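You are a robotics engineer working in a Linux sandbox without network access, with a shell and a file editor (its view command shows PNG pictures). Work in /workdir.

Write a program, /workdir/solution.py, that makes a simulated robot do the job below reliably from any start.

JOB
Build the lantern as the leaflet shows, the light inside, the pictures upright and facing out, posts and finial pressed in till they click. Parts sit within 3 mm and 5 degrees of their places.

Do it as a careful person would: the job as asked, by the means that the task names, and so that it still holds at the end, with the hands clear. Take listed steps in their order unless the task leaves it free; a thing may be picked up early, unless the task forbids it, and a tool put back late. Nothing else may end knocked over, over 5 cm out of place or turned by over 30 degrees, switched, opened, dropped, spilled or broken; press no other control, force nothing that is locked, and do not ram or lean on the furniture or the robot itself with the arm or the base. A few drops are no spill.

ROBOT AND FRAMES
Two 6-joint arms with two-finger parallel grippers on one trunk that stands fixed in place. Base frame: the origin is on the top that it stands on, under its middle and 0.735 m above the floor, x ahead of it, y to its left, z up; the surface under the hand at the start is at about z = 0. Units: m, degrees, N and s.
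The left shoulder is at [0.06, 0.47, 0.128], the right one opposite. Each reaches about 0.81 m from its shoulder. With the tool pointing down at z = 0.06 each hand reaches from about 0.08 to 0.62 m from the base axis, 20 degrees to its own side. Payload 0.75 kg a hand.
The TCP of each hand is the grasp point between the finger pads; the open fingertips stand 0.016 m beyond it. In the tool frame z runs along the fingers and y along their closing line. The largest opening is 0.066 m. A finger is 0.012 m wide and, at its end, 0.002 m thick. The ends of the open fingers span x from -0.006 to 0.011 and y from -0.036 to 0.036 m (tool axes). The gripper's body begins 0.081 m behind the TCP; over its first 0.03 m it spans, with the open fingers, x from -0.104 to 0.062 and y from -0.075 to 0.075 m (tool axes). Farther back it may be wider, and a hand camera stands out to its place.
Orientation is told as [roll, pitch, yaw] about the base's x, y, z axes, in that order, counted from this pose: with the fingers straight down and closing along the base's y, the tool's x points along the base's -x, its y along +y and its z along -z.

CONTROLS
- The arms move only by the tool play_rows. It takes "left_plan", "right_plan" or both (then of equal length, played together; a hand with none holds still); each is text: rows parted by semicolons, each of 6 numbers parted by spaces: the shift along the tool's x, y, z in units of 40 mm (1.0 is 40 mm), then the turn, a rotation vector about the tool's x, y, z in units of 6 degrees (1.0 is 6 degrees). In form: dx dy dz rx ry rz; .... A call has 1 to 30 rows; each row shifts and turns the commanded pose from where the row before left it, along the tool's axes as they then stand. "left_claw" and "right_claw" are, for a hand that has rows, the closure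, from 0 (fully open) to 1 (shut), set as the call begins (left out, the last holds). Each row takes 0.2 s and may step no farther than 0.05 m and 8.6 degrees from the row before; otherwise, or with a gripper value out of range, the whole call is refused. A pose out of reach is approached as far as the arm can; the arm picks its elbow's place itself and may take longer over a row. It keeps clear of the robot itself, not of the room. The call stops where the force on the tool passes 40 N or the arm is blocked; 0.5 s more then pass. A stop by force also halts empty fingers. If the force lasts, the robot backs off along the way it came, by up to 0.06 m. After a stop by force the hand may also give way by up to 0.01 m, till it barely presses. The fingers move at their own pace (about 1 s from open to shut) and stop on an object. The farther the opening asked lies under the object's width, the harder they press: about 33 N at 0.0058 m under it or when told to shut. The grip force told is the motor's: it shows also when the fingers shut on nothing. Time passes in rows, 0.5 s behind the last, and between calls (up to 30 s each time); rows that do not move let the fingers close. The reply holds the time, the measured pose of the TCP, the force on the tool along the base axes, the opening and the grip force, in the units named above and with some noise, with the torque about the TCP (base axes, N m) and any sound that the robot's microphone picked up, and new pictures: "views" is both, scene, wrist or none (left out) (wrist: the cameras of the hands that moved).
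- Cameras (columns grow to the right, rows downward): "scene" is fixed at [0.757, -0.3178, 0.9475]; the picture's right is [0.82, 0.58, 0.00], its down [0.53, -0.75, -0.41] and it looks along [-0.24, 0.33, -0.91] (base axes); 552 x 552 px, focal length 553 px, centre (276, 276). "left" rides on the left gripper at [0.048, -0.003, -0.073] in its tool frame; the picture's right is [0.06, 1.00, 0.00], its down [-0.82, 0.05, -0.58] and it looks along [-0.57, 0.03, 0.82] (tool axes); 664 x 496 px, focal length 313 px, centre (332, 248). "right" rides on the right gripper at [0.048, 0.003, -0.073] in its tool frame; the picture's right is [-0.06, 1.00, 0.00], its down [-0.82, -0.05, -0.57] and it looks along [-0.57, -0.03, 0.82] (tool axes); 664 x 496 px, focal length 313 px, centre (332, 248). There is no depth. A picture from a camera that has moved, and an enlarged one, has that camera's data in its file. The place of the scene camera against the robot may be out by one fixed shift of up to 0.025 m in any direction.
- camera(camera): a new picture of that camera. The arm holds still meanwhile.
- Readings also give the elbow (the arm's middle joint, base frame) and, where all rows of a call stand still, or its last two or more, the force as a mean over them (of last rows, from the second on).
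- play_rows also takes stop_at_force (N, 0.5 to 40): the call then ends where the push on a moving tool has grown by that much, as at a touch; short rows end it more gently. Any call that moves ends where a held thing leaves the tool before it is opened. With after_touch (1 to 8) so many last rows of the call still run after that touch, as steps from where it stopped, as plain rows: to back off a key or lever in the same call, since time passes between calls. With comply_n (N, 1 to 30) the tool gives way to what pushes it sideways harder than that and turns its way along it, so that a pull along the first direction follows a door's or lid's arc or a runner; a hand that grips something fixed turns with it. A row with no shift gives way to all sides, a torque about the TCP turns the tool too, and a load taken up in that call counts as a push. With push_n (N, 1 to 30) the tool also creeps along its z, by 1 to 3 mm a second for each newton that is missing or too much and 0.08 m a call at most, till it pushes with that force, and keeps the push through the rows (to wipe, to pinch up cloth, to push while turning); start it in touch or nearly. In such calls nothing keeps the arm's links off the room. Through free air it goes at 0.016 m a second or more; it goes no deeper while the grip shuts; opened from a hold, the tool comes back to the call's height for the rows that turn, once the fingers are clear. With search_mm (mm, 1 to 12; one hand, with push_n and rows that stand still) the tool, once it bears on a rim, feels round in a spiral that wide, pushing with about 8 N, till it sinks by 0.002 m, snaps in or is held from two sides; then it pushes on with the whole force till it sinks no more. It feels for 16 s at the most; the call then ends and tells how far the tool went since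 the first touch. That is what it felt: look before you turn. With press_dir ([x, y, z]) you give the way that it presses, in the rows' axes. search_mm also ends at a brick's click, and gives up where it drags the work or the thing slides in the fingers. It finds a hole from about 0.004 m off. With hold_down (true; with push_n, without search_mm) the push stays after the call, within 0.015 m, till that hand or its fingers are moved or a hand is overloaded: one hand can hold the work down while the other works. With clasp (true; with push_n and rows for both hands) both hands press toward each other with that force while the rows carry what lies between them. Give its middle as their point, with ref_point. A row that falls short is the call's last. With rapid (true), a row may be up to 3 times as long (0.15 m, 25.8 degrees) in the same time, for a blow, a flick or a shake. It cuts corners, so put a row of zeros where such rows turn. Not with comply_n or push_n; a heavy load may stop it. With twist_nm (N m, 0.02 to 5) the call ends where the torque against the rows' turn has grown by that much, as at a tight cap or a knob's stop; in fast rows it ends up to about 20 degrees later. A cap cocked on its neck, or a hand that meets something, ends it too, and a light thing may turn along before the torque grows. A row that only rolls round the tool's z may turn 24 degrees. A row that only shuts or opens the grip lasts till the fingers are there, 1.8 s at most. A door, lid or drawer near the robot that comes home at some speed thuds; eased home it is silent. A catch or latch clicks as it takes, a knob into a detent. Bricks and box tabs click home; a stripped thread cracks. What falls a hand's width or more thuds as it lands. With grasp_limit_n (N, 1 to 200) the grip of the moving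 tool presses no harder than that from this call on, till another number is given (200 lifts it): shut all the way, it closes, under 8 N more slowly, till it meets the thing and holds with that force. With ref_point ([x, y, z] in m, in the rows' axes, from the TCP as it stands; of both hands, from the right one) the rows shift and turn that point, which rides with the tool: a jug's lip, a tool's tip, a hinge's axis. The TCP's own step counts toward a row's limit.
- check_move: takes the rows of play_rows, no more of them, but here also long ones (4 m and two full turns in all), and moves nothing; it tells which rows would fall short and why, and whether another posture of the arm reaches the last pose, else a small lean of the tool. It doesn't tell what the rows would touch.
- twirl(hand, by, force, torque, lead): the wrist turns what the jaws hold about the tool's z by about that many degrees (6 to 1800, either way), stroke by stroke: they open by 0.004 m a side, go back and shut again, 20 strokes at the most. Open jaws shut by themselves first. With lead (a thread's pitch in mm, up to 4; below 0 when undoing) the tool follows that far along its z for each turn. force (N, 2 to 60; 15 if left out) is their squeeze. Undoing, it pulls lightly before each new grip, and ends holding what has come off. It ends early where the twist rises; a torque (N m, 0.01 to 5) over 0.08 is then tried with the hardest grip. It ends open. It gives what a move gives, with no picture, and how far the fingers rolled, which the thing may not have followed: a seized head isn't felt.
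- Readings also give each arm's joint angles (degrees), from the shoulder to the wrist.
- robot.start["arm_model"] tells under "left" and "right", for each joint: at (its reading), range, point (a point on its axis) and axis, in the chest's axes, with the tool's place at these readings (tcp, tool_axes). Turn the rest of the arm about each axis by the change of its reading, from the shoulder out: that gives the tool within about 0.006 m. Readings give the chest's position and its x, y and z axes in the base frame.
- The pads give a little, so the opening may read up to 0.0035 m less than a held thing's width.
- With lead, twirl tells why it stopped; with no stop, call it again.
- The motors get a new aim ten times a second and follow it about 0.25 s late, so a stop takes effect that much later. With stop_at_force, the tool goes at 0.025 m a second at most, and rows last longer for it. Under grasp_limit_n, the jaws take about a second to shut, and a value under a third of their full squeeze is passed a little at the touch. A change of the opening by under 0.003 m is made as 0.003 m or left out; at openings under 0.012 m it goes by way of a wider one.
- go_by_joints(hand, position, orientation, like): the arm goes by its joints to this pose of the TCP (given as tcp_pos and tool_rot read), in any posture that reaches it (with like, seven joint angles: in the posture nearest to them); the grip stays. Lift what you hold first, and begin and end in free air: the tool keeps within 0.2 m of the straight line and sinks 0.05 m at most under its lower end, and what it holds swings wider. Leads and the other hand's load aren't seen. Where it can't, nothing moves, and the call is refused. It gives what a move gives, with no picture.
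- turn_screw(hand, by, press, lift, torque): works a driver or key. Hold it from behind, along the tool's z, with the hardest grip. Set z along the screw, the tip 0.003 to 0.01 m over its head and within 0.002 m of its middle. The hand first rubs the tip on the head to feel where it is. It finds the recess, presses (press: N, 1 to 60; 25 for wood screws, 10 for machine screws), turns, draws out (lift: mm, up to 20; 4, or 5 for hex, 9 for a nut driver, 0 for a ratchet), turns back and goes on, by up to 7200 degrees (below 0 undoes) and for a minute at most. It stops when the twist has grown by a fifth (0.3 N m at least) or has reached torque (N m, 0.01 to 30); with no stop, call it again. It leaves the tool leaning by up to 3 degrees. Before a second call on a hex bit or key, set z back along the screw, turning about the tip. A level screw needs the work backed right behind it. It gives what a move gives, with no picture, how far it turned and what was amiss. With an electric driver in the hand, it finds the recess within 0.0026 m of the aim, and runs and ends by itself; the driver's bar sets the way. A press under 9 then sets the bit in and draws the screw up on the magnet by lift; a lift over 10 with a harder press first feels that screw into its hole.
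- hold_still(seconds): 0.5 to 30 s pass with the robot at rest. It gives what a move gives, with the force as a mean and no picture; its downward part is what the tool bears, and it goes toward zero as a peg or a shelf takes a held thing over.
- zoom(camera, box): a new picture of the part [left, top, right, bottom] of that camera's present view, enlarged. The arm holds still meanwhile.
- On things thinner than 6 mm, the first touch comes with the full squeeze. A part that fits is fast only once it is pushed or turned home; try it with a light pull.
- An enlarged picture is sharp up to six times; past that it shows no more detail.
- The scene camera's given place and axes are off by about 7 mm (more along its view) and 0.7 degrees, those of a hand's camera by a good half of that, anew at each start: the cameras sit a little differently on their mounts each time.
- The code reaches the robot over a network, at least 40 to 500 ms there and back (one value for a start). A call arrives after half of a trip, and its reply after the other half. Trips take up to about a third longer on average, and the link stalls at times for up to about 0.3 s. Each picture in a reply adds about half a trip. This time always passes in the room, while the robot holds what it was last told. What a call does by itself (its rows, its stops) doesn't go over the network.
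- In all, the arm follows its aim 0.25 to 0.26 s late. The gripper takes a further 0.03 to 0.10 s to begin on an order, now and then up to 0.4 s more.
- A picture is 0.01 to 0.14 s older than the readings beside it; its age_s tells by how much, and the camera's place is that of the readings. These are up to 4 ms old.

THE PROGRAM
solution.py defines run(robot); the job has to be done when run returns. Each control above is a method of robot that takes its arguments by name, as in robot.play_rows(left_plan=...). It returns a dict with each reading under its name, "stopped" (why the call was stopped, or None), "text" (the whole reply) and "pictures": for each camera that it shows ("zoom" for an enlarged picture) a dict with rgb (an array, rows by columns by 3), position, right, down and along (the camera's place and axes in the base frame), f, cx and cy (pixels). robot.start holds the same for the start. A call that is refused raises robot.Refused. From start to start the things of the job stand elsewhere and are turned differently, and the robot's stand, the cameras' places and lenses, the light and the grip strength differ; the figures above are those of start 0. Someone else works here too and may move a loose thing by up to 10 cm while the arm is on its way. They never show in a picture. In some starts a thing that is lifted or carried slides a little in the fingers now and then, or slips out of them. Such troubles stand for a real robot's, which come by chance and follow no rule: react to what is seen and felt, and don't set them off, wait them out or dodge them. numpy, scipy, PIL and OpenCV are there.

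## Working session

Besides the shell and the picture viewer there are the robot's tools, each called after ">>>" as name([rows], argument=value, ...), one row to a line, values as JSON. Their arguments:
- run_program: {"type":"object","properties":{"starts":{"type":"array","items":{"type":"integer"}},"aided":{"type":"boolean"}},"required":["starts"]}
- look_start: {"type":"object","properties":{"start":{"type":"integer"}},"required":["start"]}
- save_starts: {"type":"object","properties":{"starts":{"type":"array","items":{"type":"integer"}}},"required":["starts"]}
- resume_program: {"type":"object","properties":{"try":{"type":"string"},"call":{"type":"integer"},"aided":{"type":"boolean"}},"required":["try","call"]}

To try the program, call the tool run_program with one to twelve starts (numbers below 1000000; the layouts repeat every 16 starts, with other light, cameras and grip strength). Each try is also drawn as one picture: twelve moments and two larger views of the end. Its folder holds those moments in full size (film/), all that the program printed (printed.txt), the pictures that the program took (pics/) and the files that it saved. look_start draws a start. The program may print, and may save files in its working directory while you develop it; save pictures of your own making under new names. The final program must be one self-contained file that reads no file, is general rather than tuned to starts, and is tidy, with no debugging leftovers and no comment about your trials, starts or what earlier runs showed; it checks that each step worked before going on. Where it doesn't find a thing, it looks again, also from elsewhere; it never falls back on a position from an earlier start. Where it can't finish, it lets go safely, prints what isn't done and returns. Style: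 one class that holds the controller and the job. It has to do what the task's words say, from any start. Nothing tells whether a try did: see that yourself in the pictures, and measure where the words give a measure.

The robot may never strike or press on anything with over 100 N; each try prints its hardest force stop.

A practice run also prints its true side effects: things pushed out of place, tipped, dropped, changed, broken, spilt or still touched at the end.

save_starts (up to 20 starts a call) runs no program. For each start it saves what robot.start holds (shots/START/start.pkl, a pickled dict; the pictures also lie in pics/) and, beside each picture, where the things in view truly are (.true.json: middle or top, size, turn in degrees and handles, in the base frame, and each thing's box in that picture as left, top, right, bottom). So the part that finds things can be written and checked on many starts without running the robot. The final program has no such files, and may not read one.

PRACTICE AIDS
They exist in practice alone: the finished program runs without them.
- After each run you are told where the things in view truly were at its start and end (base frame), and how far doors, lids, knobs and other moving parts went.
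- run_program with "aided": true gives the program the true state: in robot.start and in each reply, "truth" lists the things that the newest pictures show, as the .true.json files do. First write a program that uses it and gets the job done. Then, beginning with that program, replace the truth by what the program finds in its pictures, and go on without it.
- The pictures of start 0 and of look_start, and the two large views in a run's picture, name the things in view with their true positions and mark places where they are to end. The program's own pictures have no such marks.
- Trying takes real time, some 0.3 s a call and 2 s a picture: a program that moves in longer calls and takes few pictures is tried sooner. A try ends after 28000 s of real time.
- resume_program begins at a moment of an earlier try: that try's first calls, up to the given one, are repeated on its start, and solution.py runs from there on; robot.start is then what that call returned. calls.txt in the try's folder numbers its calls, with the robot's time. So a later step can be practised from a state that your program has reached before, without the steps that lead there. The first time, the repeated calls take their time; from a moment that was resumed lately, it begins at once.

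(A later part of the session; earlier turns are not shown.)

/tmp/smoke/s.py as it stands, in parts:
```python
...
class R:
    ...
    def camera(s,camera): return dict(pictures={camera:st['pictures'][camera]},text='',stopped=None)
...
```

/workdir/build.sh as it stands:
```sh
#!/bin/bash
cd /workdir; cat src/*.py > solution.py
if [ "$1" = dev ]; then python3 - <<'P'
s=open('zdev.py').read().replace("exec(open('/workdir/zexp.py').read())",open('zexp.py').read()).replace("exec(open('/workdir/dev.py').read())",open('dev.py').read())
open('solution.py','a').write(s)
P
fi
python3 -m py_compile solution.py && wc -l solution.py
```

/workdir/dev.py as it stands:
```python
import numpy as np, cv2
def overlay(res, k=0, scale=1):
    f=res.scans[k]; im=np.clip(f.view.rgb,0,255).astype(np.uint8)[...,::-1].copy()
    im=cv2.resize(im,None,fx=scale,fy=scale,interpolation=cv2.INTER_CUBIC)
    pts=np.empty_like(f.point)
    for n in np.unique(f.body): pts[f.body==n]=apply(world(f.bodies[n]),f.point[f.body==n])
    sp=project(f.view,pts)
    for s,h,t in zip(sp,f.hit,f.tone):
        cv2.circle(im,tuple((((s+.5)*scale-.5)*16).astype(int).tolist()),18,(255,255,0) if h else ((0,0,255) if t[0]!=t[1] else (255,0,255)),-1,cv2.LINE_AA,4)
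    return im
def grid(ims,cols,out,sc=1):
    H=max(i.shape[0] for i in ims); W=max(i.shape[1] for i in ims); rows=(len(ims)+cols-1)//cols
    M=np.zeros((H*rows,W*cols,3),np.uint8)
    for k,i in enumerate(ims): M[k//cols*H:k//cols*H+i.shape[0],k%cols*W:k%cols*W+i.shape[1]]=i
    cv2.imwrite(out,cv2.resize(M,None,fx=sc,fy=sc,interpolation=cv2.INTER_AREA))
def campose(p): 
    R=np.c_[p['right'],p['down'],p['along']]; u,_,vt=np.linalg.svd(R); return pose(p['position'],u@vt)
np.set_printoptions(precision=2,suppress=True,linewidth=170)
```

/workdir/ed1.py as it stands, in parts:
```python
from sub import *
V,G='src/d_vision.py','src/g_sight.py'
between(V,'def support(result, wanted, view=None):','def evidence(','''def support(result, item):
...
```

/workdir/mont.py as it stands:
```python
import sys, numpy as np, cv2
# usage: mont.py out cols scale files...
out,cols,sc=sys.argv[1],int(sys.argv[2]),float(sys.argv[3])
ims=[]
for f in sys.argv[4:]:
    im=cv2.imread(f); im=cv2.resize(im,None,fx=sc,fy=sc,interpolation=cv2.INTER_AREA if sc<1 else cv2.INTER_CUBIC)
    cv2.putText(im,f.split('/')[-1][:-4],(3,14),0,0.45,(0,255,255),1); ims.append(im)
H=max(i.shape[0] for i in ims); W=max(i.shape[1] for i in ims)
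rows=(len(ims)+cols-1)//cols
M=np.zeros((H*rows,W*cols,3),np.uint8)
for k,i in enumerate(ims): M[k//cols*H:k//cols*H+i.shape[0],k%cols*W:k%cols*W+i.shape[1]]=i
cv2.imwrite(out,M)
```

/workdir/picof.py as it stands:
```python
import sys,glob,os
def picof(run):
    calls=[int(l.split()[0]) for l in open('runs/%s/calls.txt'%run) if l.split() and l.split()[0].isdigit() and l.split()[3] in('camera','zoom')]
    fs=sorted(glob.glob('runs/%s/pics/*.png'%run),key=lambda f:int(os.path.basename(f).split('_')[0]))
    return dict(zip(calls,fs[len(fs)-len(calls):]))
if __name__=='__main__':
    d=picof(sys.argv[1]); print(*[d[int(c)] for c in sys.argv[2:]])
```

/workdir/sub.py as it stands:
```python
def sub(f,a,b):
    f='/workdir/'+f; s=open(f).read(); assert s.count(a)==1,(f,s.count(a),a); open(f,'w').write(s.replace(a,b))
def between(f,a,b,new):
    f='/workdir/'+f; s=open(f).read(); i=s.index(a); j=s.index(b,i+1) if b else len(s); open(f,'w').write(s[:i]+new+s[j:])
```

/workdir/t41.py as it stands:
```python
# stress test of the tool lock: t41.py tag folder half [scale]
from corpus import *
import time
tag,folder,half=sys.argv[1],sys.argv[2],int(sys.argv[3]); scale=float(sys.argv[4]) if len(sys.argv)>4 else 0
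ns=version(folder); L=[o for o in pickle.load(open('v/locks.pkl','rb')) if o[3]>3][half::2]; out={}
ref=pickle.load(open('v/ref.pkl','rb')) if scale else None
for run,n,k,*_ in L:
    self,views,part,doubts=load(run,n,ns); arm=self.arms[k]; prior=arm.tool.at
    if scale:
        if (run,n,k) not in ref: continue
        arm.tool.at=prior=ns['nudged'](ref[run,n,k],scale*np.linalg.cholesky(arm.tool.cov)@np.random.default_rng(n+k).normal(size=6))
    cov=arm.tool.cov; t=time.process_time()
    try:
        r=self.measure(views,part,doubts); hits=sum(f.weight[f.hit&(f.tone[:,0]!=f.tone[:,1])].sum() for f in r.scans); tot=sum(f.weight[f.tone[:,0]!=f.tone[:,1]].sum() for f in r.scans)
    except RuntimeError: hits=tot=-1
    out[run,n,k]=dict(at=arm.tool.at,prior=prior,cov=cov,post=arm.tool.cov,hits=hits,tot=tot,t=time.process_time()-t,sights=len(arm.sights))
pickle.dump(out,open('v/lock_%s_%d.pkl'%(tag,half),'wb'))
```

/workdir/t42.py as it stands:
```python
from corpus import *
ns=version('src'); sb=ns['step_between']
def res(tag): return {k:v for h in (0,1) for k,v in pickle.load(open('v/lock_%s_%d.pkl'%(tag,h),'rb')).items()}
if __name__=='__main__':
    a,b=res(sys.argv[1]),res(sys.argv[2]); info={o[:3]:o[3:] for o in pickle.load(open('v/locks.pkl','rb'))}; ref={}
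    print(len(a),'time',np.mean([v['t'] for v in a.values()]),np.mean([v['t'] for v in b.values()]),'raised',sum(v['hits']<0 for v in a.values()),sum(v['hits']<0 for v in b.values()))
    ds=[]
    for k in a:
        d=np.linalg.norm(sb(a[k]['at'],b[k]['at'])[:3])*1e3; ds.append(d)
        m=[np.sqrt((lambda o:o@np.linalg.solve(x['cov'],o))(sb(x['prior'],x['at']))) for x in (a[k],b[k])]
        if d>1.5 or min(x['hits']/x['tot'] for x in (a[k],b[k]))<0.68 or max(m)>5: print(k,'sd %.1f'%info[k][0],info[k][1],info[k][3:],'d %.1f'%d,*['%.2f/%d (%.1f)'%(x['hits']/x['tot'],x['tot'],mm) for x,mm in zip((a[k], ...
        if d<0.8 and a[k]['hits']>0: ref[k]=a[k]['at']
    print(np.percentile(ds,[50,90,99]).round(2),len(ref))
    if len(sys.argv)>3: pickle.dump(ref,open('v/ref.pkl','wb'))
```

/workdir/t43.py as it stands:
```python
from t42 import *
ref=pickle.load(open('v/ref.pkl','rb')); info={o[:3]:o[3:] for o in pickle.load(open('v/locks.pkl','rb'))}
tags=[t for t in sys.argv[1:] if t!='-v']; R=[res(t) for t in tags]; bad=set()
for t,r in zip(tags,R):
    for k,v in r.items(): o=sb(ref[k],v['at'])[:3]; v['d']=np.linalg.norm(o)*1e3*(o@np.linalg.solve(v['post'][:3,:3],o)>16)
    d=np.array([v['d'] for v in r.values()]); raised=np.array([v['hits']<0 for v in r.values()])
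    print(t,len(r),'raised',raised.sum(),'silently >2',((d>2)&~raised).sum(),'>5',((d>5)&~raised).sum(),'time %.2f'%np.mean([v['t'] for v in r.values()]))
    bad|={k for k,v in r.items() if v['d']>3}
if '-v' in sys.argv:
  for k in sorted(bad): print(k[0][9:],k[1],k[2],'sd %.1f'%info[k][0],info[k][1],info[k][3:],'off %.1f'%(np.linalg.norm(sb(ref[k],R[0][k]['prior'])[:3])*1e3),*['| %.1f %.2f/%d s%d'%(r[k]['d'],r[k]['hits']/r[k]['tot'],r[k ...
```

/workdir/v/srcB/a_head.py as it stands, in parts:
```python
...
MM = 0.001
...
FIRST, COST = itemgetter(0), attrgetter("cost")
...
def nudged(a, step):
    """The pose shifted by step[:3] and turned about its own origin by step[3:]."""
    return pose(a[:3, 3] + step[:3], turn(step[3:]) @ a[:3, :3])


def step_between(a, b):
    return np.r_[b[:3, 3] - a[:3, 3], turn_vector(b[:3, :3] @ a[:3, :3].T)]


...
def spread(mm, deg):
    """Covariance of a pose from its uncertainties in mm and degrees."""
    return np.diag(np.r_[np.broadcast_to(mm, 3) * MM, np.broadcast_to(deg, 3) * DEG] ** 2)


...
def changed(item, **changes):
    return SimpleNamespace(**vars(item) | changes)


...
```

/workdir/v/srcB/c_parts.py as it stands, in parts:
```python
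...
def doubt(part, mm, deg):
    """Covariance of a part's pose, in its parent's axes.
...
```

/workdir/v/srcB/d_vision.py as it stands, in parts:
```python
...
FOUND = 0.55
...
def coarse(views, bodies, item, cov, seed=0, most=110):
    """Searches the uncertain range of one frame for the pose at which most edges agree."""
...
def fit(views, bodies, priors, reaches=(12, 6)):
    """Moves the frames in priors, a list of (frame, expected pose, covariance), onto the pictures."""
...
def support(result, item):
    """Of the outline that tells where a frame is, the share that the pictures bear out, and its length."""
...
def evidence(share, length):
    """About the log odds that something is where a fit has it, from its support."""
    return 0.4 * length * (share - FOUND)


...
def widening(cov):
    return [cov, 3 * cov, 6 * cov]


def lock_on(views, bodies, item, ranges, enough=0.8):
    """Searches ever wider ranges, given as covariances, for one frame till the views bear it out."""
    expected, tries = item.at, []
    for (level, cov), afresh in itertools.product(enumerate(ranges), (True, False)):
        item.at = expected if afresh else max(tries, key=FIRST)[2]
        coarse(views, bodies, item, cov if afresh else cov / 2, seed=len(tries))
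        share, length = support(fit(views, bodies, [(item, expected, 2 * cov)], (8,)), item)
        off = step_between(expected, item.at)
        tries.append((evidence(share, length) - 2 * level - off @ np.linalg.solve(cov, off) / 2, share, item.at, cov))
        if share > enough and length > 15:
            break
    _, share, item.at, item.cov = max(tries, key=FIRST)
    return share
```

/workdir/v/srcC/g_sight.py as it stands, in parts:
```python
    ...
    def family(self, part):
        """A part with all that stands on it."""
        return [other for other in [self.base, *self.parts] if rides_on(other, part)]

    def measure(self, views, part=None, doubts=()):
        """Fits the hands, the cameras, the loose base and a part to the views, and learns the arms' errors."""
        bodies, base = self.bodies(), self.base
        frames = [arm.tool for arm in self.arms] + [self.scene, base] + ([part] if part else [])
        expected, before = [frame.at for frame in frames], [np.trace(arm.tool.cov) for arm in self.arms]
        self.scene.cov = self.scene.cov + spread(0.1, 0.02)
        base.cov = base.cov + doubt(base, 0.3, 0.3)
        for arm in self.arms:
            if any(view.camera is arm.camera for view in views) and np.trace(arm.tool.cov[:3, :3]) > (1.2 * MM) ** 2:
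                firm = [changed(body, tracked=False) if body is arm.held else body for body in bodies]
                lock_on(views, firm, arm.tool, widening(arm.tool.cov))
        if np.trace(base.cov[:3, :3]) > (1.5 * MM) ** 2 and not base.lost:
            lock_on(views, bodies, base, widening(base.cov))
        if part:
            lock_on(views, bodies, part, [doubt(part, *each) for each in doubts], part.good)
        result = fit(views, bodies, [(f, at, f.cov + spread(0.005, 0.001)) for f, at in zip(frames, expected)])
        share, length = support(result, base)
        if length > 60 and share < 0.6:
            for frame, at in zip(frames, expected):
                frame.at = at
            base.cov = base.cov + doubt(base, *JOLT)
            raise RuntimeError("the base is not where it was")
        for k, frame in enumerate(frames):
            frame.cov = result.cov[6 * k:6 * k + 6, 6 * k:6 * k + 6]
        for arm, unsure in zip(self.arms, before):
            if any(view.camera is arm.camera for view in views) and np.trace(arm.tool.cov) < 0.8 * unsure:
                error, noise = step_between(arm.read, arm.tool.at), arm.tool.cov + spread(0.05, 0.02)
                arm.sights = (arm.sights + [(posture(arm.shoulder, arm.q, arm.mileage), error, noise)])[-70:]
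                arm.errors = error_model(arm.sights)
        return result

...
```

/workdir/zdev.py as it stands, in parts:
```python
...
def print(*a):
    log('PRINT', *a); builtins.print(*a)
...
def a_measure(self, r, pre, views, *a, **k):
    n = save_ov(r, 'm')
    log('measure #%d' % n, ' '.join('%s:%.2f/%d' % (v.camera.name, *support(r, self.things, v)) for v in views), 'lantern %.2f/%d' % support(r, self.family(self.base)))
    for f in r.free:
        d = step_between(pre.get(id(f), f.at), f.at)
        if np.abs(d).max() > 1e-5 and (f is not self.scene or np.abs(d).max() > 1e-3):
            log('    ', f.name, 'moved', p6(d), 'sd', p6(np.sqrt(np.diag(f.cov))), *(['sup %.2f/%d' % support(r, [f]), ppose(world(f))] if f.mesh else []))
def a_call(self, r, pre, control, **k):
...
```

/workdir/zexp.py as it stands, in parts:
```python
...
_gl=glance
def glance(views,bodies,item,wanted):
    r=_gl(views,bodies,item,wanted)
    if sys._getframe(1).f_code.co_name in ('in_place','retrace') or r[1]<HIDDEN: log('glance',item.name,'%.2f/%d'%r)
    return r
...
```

View /workdir/v/a.png

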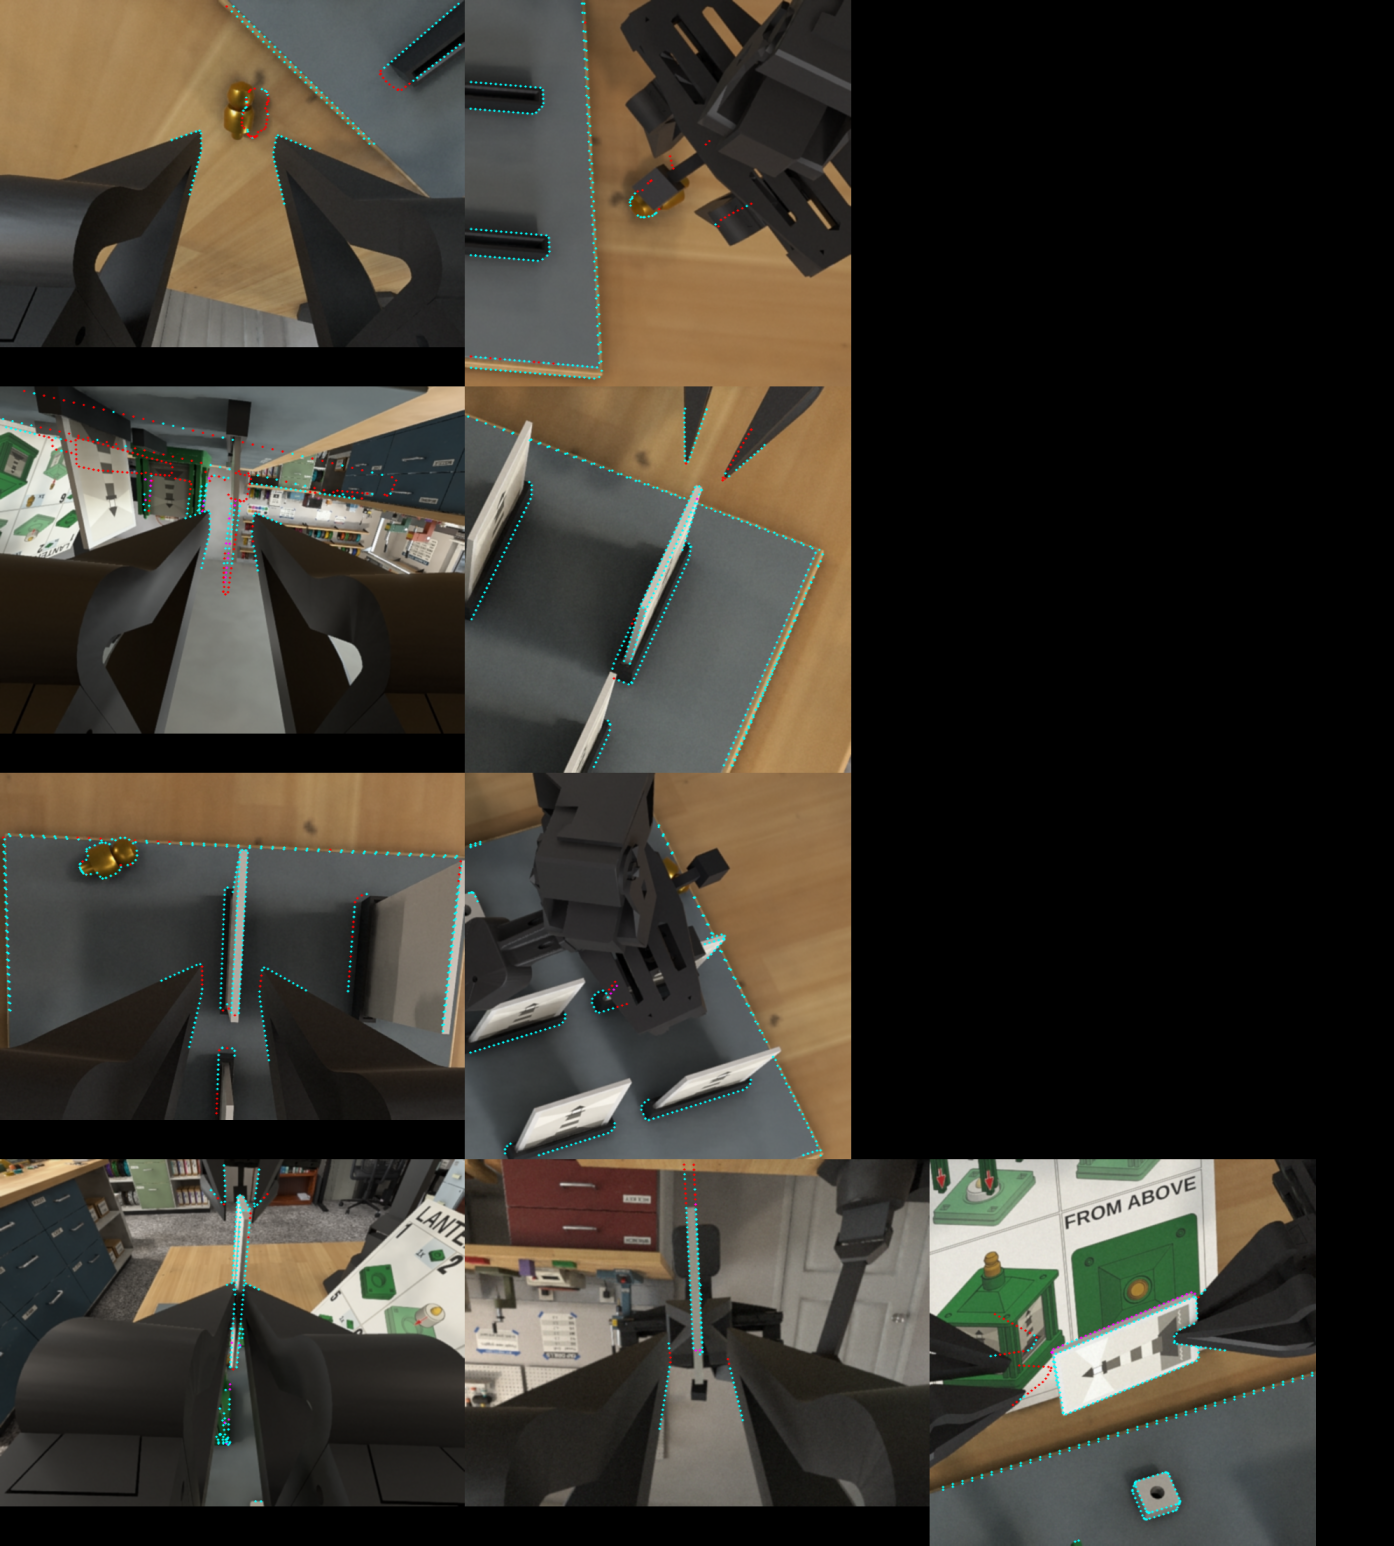

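```bash
cd /workdir && rm -rf v/srcD && cp -r v/srcB v/srcD && python3 - <<'E'
from sub import *
between('v/srcD/d_vision.py','def lock_on(',None,'''def lock_on(views, bodies, item, ranges, enough=0.8):
    """Searches ever wider ranges, given as covariances, for one frame till the views bear it out."""
    expected, tries, dice = item.at, [], np.random.default_rng(0)
    for (level, cov), start in itertools.product(enumerate(ranges), range(4)):
        aside = np.linalg.cholesky(cov) @ dice.normal(size=6)
        item.at = expected if start == 0 else max(tries, key=FIRST)[2] if start == 3 else nudged(expected, aside)
        coarse(views, bodies, item, cov / 2 if start else cov, seed=len(tries))
        share, length = support(fit(views, bodies, [(item, expected, 2 * cov)], (8,)), item)
        off = step_between(expected, item.at)
        tries.append((evidence(share, length) - 2 * level - off @ np.linalg.solve(cov, off) / 2, share, item.at, cov))
        if max(tries, key=FIRST)[1] > enough - 0.015 * (len(tries) - 1) and length > 15:
            break
    _, share, item.at, item.cov = max(tries, key=FIRST)
    return share

''')
sub('t41.py',"    out[run,n,k]=dict(","    out[run,n,k]=dict(sup=ns['support'](r,arm.tool) if hits>0 else (0,0),")
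E
export OMP_NUM_THREADS=1 OPENBLAS_NUM_THREADS=1; python3 t41.py D1 v/srcD 0 1.3 & python3 t41.py D1 v/srcD 1 1.3; wait; python3 t43.py B1 D1 -v; python3 - <<'E'
import sys; sys.argv=['x']
from t42 import *
r=res('D1'); s=np.array([v['sup'] for v in r.values()]); print(np.percentile(s[:,0],[0.5,1,2,5,10,25,50]).round(2),np.percentile(s[:,1],[1,5,25,50]).round())
E
```

```text
B1 840 raised 0 silently >2 6 >5 5 time 0.95
D1 840 raised 1 silently >2 5 >5 4 time 0.89
112 108 0 sd 9.7 2 ('', 'finial') off 29.9 | 27.8 0.86/412 s1 | 0.0 0.99/397 s1
113 84 0 sd 10.6 2 ('', 'panel') off 27.8 | 33.9 0.71/669 s1 | 0.0 0.96/641 s1
122 8 1 sd 10.7 1 ('', '') off 16.3 | 0.0 0.88/156 s1 | 5.5 0.90/156 s1
123 13 0 sd 4.3 2 ('', 'puck') off 12.6 | 0.0 0.81/246 s0 | 9.8 0.65/297 s0
139 65 0 sd 9.8 2 ('', 'panel') off 12.0 | 7.4 0.92/565 s1 | 7.7 0.89/569 s1
145 6 0 sd 35.7 1 ('', '') off 100.4 | 118.7 0.30/287 s1 | 0.0 0.92/267 s1
145 75 1 sd 8.8 3 ('', 'panel') off 12.0 | 18.6 0.86/443 s1 | 18.4 0.85/439 s1
[0.72 0.8  0.83 0.86 0.87 0.91 0.93] [ 90. 131. 226. 292.]
```

```bash
cd /workdir && python3 - <<'E'
from sub import *
G='src/g_sight.py'
between(G,'        expected, before = [frame.at for frame in frames]','        if np.trace(base.cov[:3, :3])','''        expected = [frame.at for frame in frames]
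        looking = [(arm, arm.tool.cov) for arm in self.arms if any(view.camera is arm.camera for view in views)]
        self.scene.cov = self.scene.cov + spread(0.1, 0.02)
        base.cov = base.cov + doubt(base, 0.3, 0.3)
        for arm, cov in looking:
            if np.trace(cov[:3, :3]) > (1.2 * MM) ** 2:
                firm = [changed(body, tracked=False) if body is arm.held else body for body in bodies]
                lock_on(views, firm, arm.tool, widening(cov), 0.9)
''')
sub(G,'''        for arm, unsure in zip(self.arms, before):
            if any(view.camera is arm.camera for view in views) and np.trace(arm.tool.cov) < 0.8 * unsure:
''','''        for arm, cov in looking:
            if np.trace(arm.tool.cov) < 0.8 * np.trace(cov) and support(result, arm.tool)[0] > FOUND:
''')
# dev hooks
sub('zdev.py',"""' '.join('%s:%.2f/%d' % (v.camera.name, *support(r, self.things, v)) for v in views), 'lantern %.2f/%d' % support(r, self.family(self.base)))""","""' '.join('%s:%.2f/%d' % (a.name, *support(r, a.tool)) for a in self.arms if any(v.camera is a.camera for v in views)), 'scene %.2f/%d' % support(r, self.scene), 'lantern %.2f/%d' % support(r, self.base))""")
sub('zdev.py',"support(r, [f])","support(r, f)")
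for f in ('zexp_full.py','zexp.py','zexp_drop.py'):
    s=open(f).read().replace('item,wanted','item'); open(f,'w').write(s)
E
sed -n 28,62p src/g_sight.py; cp zexp.py zexp_corpus.py; cp zexp_full.py zexp.py; ./build.sh dev; cat /tmp/smoke/s.py; grep -n "wanted" zexp*.py zdev.py
```

```text
    def family(self, part):
        """A part with all that stands on it."""
        return [other for other in [self.base, *self.parts] if rides_on(other, part)]

    def measure(self, views, part=None, doubts=()):
        """Fits the hands, the cameras, the loose base and a part to the views, and learns the arms' errors."""
        bodies, base = self.bodies(), self.base
        frames = [arm.tool for arm in self.arms] + [self.scene, base] + ([part] if part else [])
        expected = [frame.at for frame in frames]
        looking = [(arm, arm.tool.cov) for arm in self.arms if any(view.camera is arm.camera for view in views)]
        self.scene.cov = self.scene.cov + spread(0.1, 0.02)
        base.cov = base.cov + doubt(base, 0.3, 0.3)
        for arm, cov in looking:
            if np.trace(cov[:3, :3]) > (1.2 * MM) ** 2:
                firm = [changed(body, tracked=False) if body is arm.held else body for body in bodies]
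                lock_on(views, firm, arm.tool, widening(cov), 0.9)
        if np.trace(base.cov[:3, :3]) > (1.5 * MM) ** 2 and not base.lost:
            lock_on(views, bodies, base, widening(base.cov))
        if part:
            lock_on(views, bodies, part, [doubt(part, *each) for each in doubts], part.good)
        result = fit(views, bodies, [(f, at, f.cov + spread(0.005, 0.001)) for f, at in zip(frames, expected)])
        share, length = support(result, base)
        if length > 60 and share < 0.6:
            for frame, at in zip(frames, expected):
                frame.at = at
            base.cov = base.cov + doubt(base, *JOLT)
            raise RuntimeError("the base is not where it was")
        for k, frame in enumerate(frames):
            frame.cov = result.cov[6 * k:6 * k + 6, 6 * k:6 * k + 6]
        for arm, cov in looking:
            if np.trace(arm.tool.cov) < 0.8 * np.trace(cov) and support(result, arm.tool)[0] > FOUND:
                error, noise = step_between(arm.read, arm.tool.at), arm.tool.cov + spread(0.05, 0.02)
                arm.sights = (arm.sights + [(posture(arm.shoulder, arm.q, arm.mileage), error, noise)])[-70:]
                arm.errors = error_model(arm.sights)
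        return result
2235 solution.py
import pickle,sys
sys.path.insert(0,'/workdir')
import solution as S, numpy as np
from types import SimpleNamespace
st=pickle.load(open('/workdir/shots/0/start.pkl','rb'))
class R:
    start=st; Refused=KeyError
    def camera(s,camera): return dict(pictures={camera:st['pictures'][camera]},text='',stopped=None)
b=S.LanternBuilder(R()); S._SELF[0]=b
b.board.at=S.pose((.47,-.07,.011)); b.things=b.kit
b.measure([b.snap(b.scene)])
import os; print(os.listdir('ms'),os.path.getsize('ms/001.pkl'))
```

```bash
cd /workdir && for r in 127 131; do echo == $r; grep -n go_by_joints runs/037_start$r/calls.txt | tr '\n' ';'; echo; done
```

```text
== 127
1:1 0.9 s go_by_joints;5:5 6.7 s go_by_joints;558:558 725.2 s go_by_joints;
== 131
1:1 0.9 s go_by_joints;5:5 7.3 s go_by_joints;576:576 887.9 s go_by_joints;
```

```bash
cd /workdir && (cd /tmp/smoke && cp /workdir/solution.py . 2>/dev/null; sed -i 's/^import os; print.*/print(open("log.txt").read())/' s.py; python3 s.py 2>&1 | tail -3); python3 - <<'E'
from picof import picof
import subprocess
fs=[]
for run,c in (('037_start127',557),('037_start131',575)):
    d=picof(run); before=[k for k in d if k<c][-3:]; after=[k for k in d if k>c][:9]
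    print(run,before,after); fs+=[d[k] for k in before+after]
subprocess.run(['python3','mont.py','v/a.png','6','0.4']+fs)
E
```

```text
[1 t0]      scene moved (-20.4 -2.7 -14.1 | -0.2 -0.7 0.4) sd (3.7 3.1 2.3 | 0.2 0.2 0.1)
[1 t0]      base moved (0.0 -0.1 -0.0 | 0.0 -0.0 -0.0) sd (0.4 0.4 0.0 | 0.0 0.0 0.4) sup 0.94/38 [470.0 -70.1 29.0 | z -0.00 -0.00 1.00 y 0.00 1.00 0.00]

037_start127 [548, 550, 551] [562, 563, 564, 565, 566, 569, 570, 571, 574]
037_start131 [567, 573, 574] [580, 581, 584, 585, 586, 587, 588, 589, 590]
```

View /workdir/v/a.png

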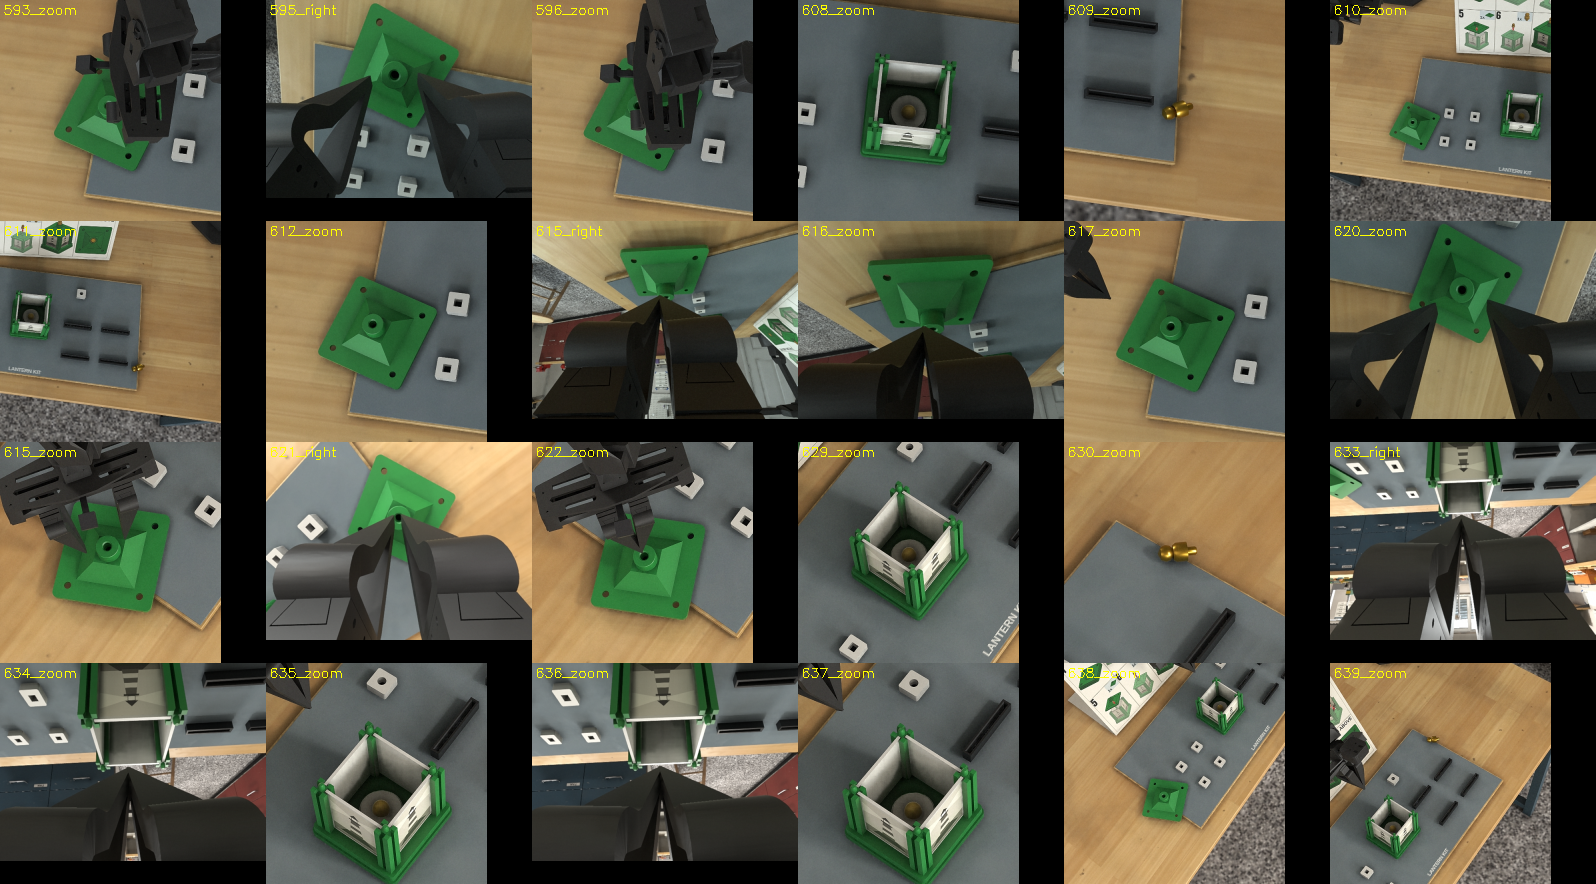

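```bash
cd /workdir && sed -n 560,578p runs/037_start131/calls.txt | tr '\n' ';'; echo; sed -n 544,560p runs/037_start127/calls.txt | tr '\n' ';'; python3 mont.py v/a.png 3 0.75 $(python3 picof.py 037_start131 566 573 574) $(python3 picof.py 037_start127 547 550 551); grep -h -A12 "INSTALL roof" runs/036_*/log.txt | grep "> take" | cut -c1-120; grep -h -A40 "INSTALL roof" runs/036_*/log.txt | grep "claw.* 0.0 ->" | cut -c1-120
```

```text
560 863.1 s zoom;561 865.9 s play_rows;562 871.2 s play_rows;563 871.4 s camera;564 871.7 s zoom;565 874.2 s play_rows;566 874.5 s camera;567 874.9 s zoom;568 877.2 s play_rows;569 879.0 s play_rows;570 879.9 s play_rows;571 881.2 s play_rows;572 883.6 s play_rows;573 883.8 s camera;574 884.2 s zoom;575 886.8 s play_rows;576 887.9 s go_by_joints;577 894.8 s play_rows;578 896.7 s play_rows;
544 704.6 s zoom;545 706.9 s play_rows;546 711.9 s play_rows;547 712.0 s zoom;548 712.1 s zoom;549 714.6 s play_rows;550 714.7 s camera;551 714.8 s zoom;552 716.8 s play_rows;553 718.4 s play_rows;554 720.0 s play_rows;555 720.9 s play_rows;556 722.1 s play_rows;557 724.4 s play_rows;558 725.2 s go_by_joints;559 732.0 s play_rows;560 734.1 s play_rows;[506 t730] > take right roof [6.4 3.7 41.1 | z -0.30 -0.17 -0.94 y -0.50 0.87 -0.00]
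[509 t722] > take right roof [6.4 3.7 41.1 | z -0.30 -0.17 -0.94 y -0.50 0.87 -0.00]
[592 t1028] > take right roof [2.8 4.8 42.2 | z -0.09 -0.15 -0.98 y -0.87 0.50 0.00]
[475 t709] > take right roof [3.7 6.4 41.1 | z -0.17 -0.30 -0.94 y -0.87 0.50 0.00]
[546 t817] > take right roof [-3.7 6.4 41.1 | z 0.17 -0.30 -0.94 y -0.87 -0.50 0.00]
[521 t795] > take right roof [6.4 3.7 41.1 | z -0.30 -0.17 -0.94 y -0.50 0.87 -0.00]
[569 t793] > take right roof [7.8 -4.5 39.6 | z -0.43 0.25 -0.87 y 0.50 0.87 -0.00]
[522 t789] > take right roof [6.4 3.7 41.1 | z -0.30 -0.17 -0.94 y -0.50 0.87 -0.00]
[540 t744] > take right roof [6.4 3.7 41.1 | z -0.30 -0.17 -0.94 y -0.50 0.87 -0.00]
[638 t1043] > take right roof [2.8 4.8 42.2 | z -0.09 -0.15 -0.98 y -0.87 0.50 0.00]
[527 t836] > take right roof [7.8 -4.5 39.6 | z -0.43 0.25 -0.87 y 0.50 0.87 0.00]
[583 t802] > take right roof [2.8 4.8 42.2 | z -0.09 -0.15 -0.98 y -0.87 0.50 0.00]
[516 t752]   claw right 0.0 -> 23.1 32.8
[519 t740]   claw right 0.0 -> 23.0 32.5
[602 t1062]   claw right 0.0 -> 22.9 33.4
[485 t739]   claw right 0.0 -> 23.0 32.8
[556 t850]   claw right 0.0 -> 23.1 33.2
[532 t819]   claw right 0.0 -> 23.1 33.2
[581 t815]   claw right 0.0 -> 23.1 33.2
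[533 t819]   claw right 0.0 -> 22.9 33.0
[550 t761]   claw right 0.0 -> 23.0 33.2
[648 t1075]   claw right 0.0 -> 23.1 32.9
[538 t861]   claw right 0.0 -> 23.1 33.4
[593 t822]   claw right 0.0 -> 23.0 32.9
```

View /workdir/v/a.png

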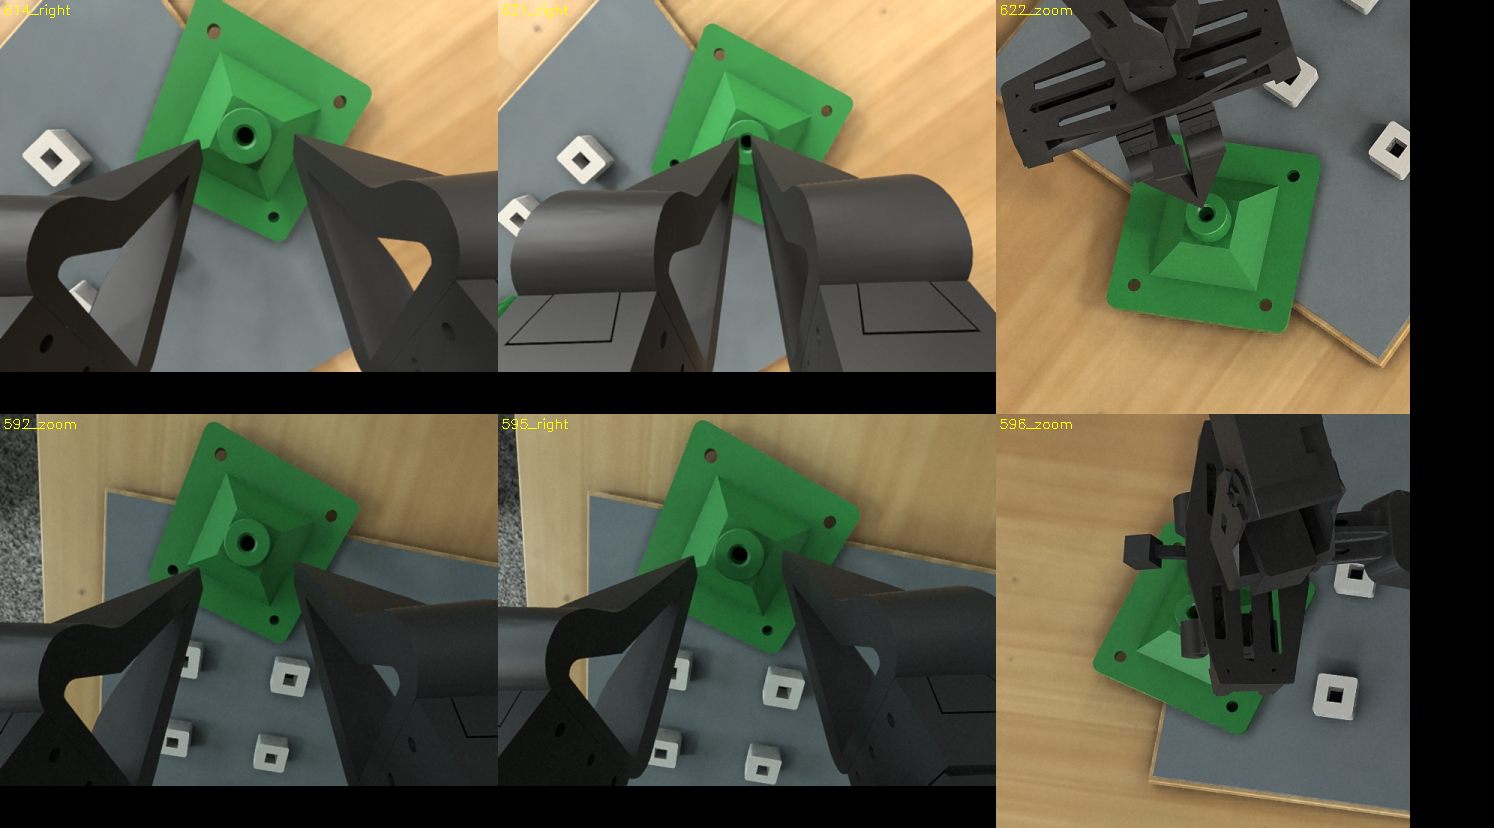

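```bash
cd /workdir; ./build.sh dev
```

```text
2235 solution.py
```

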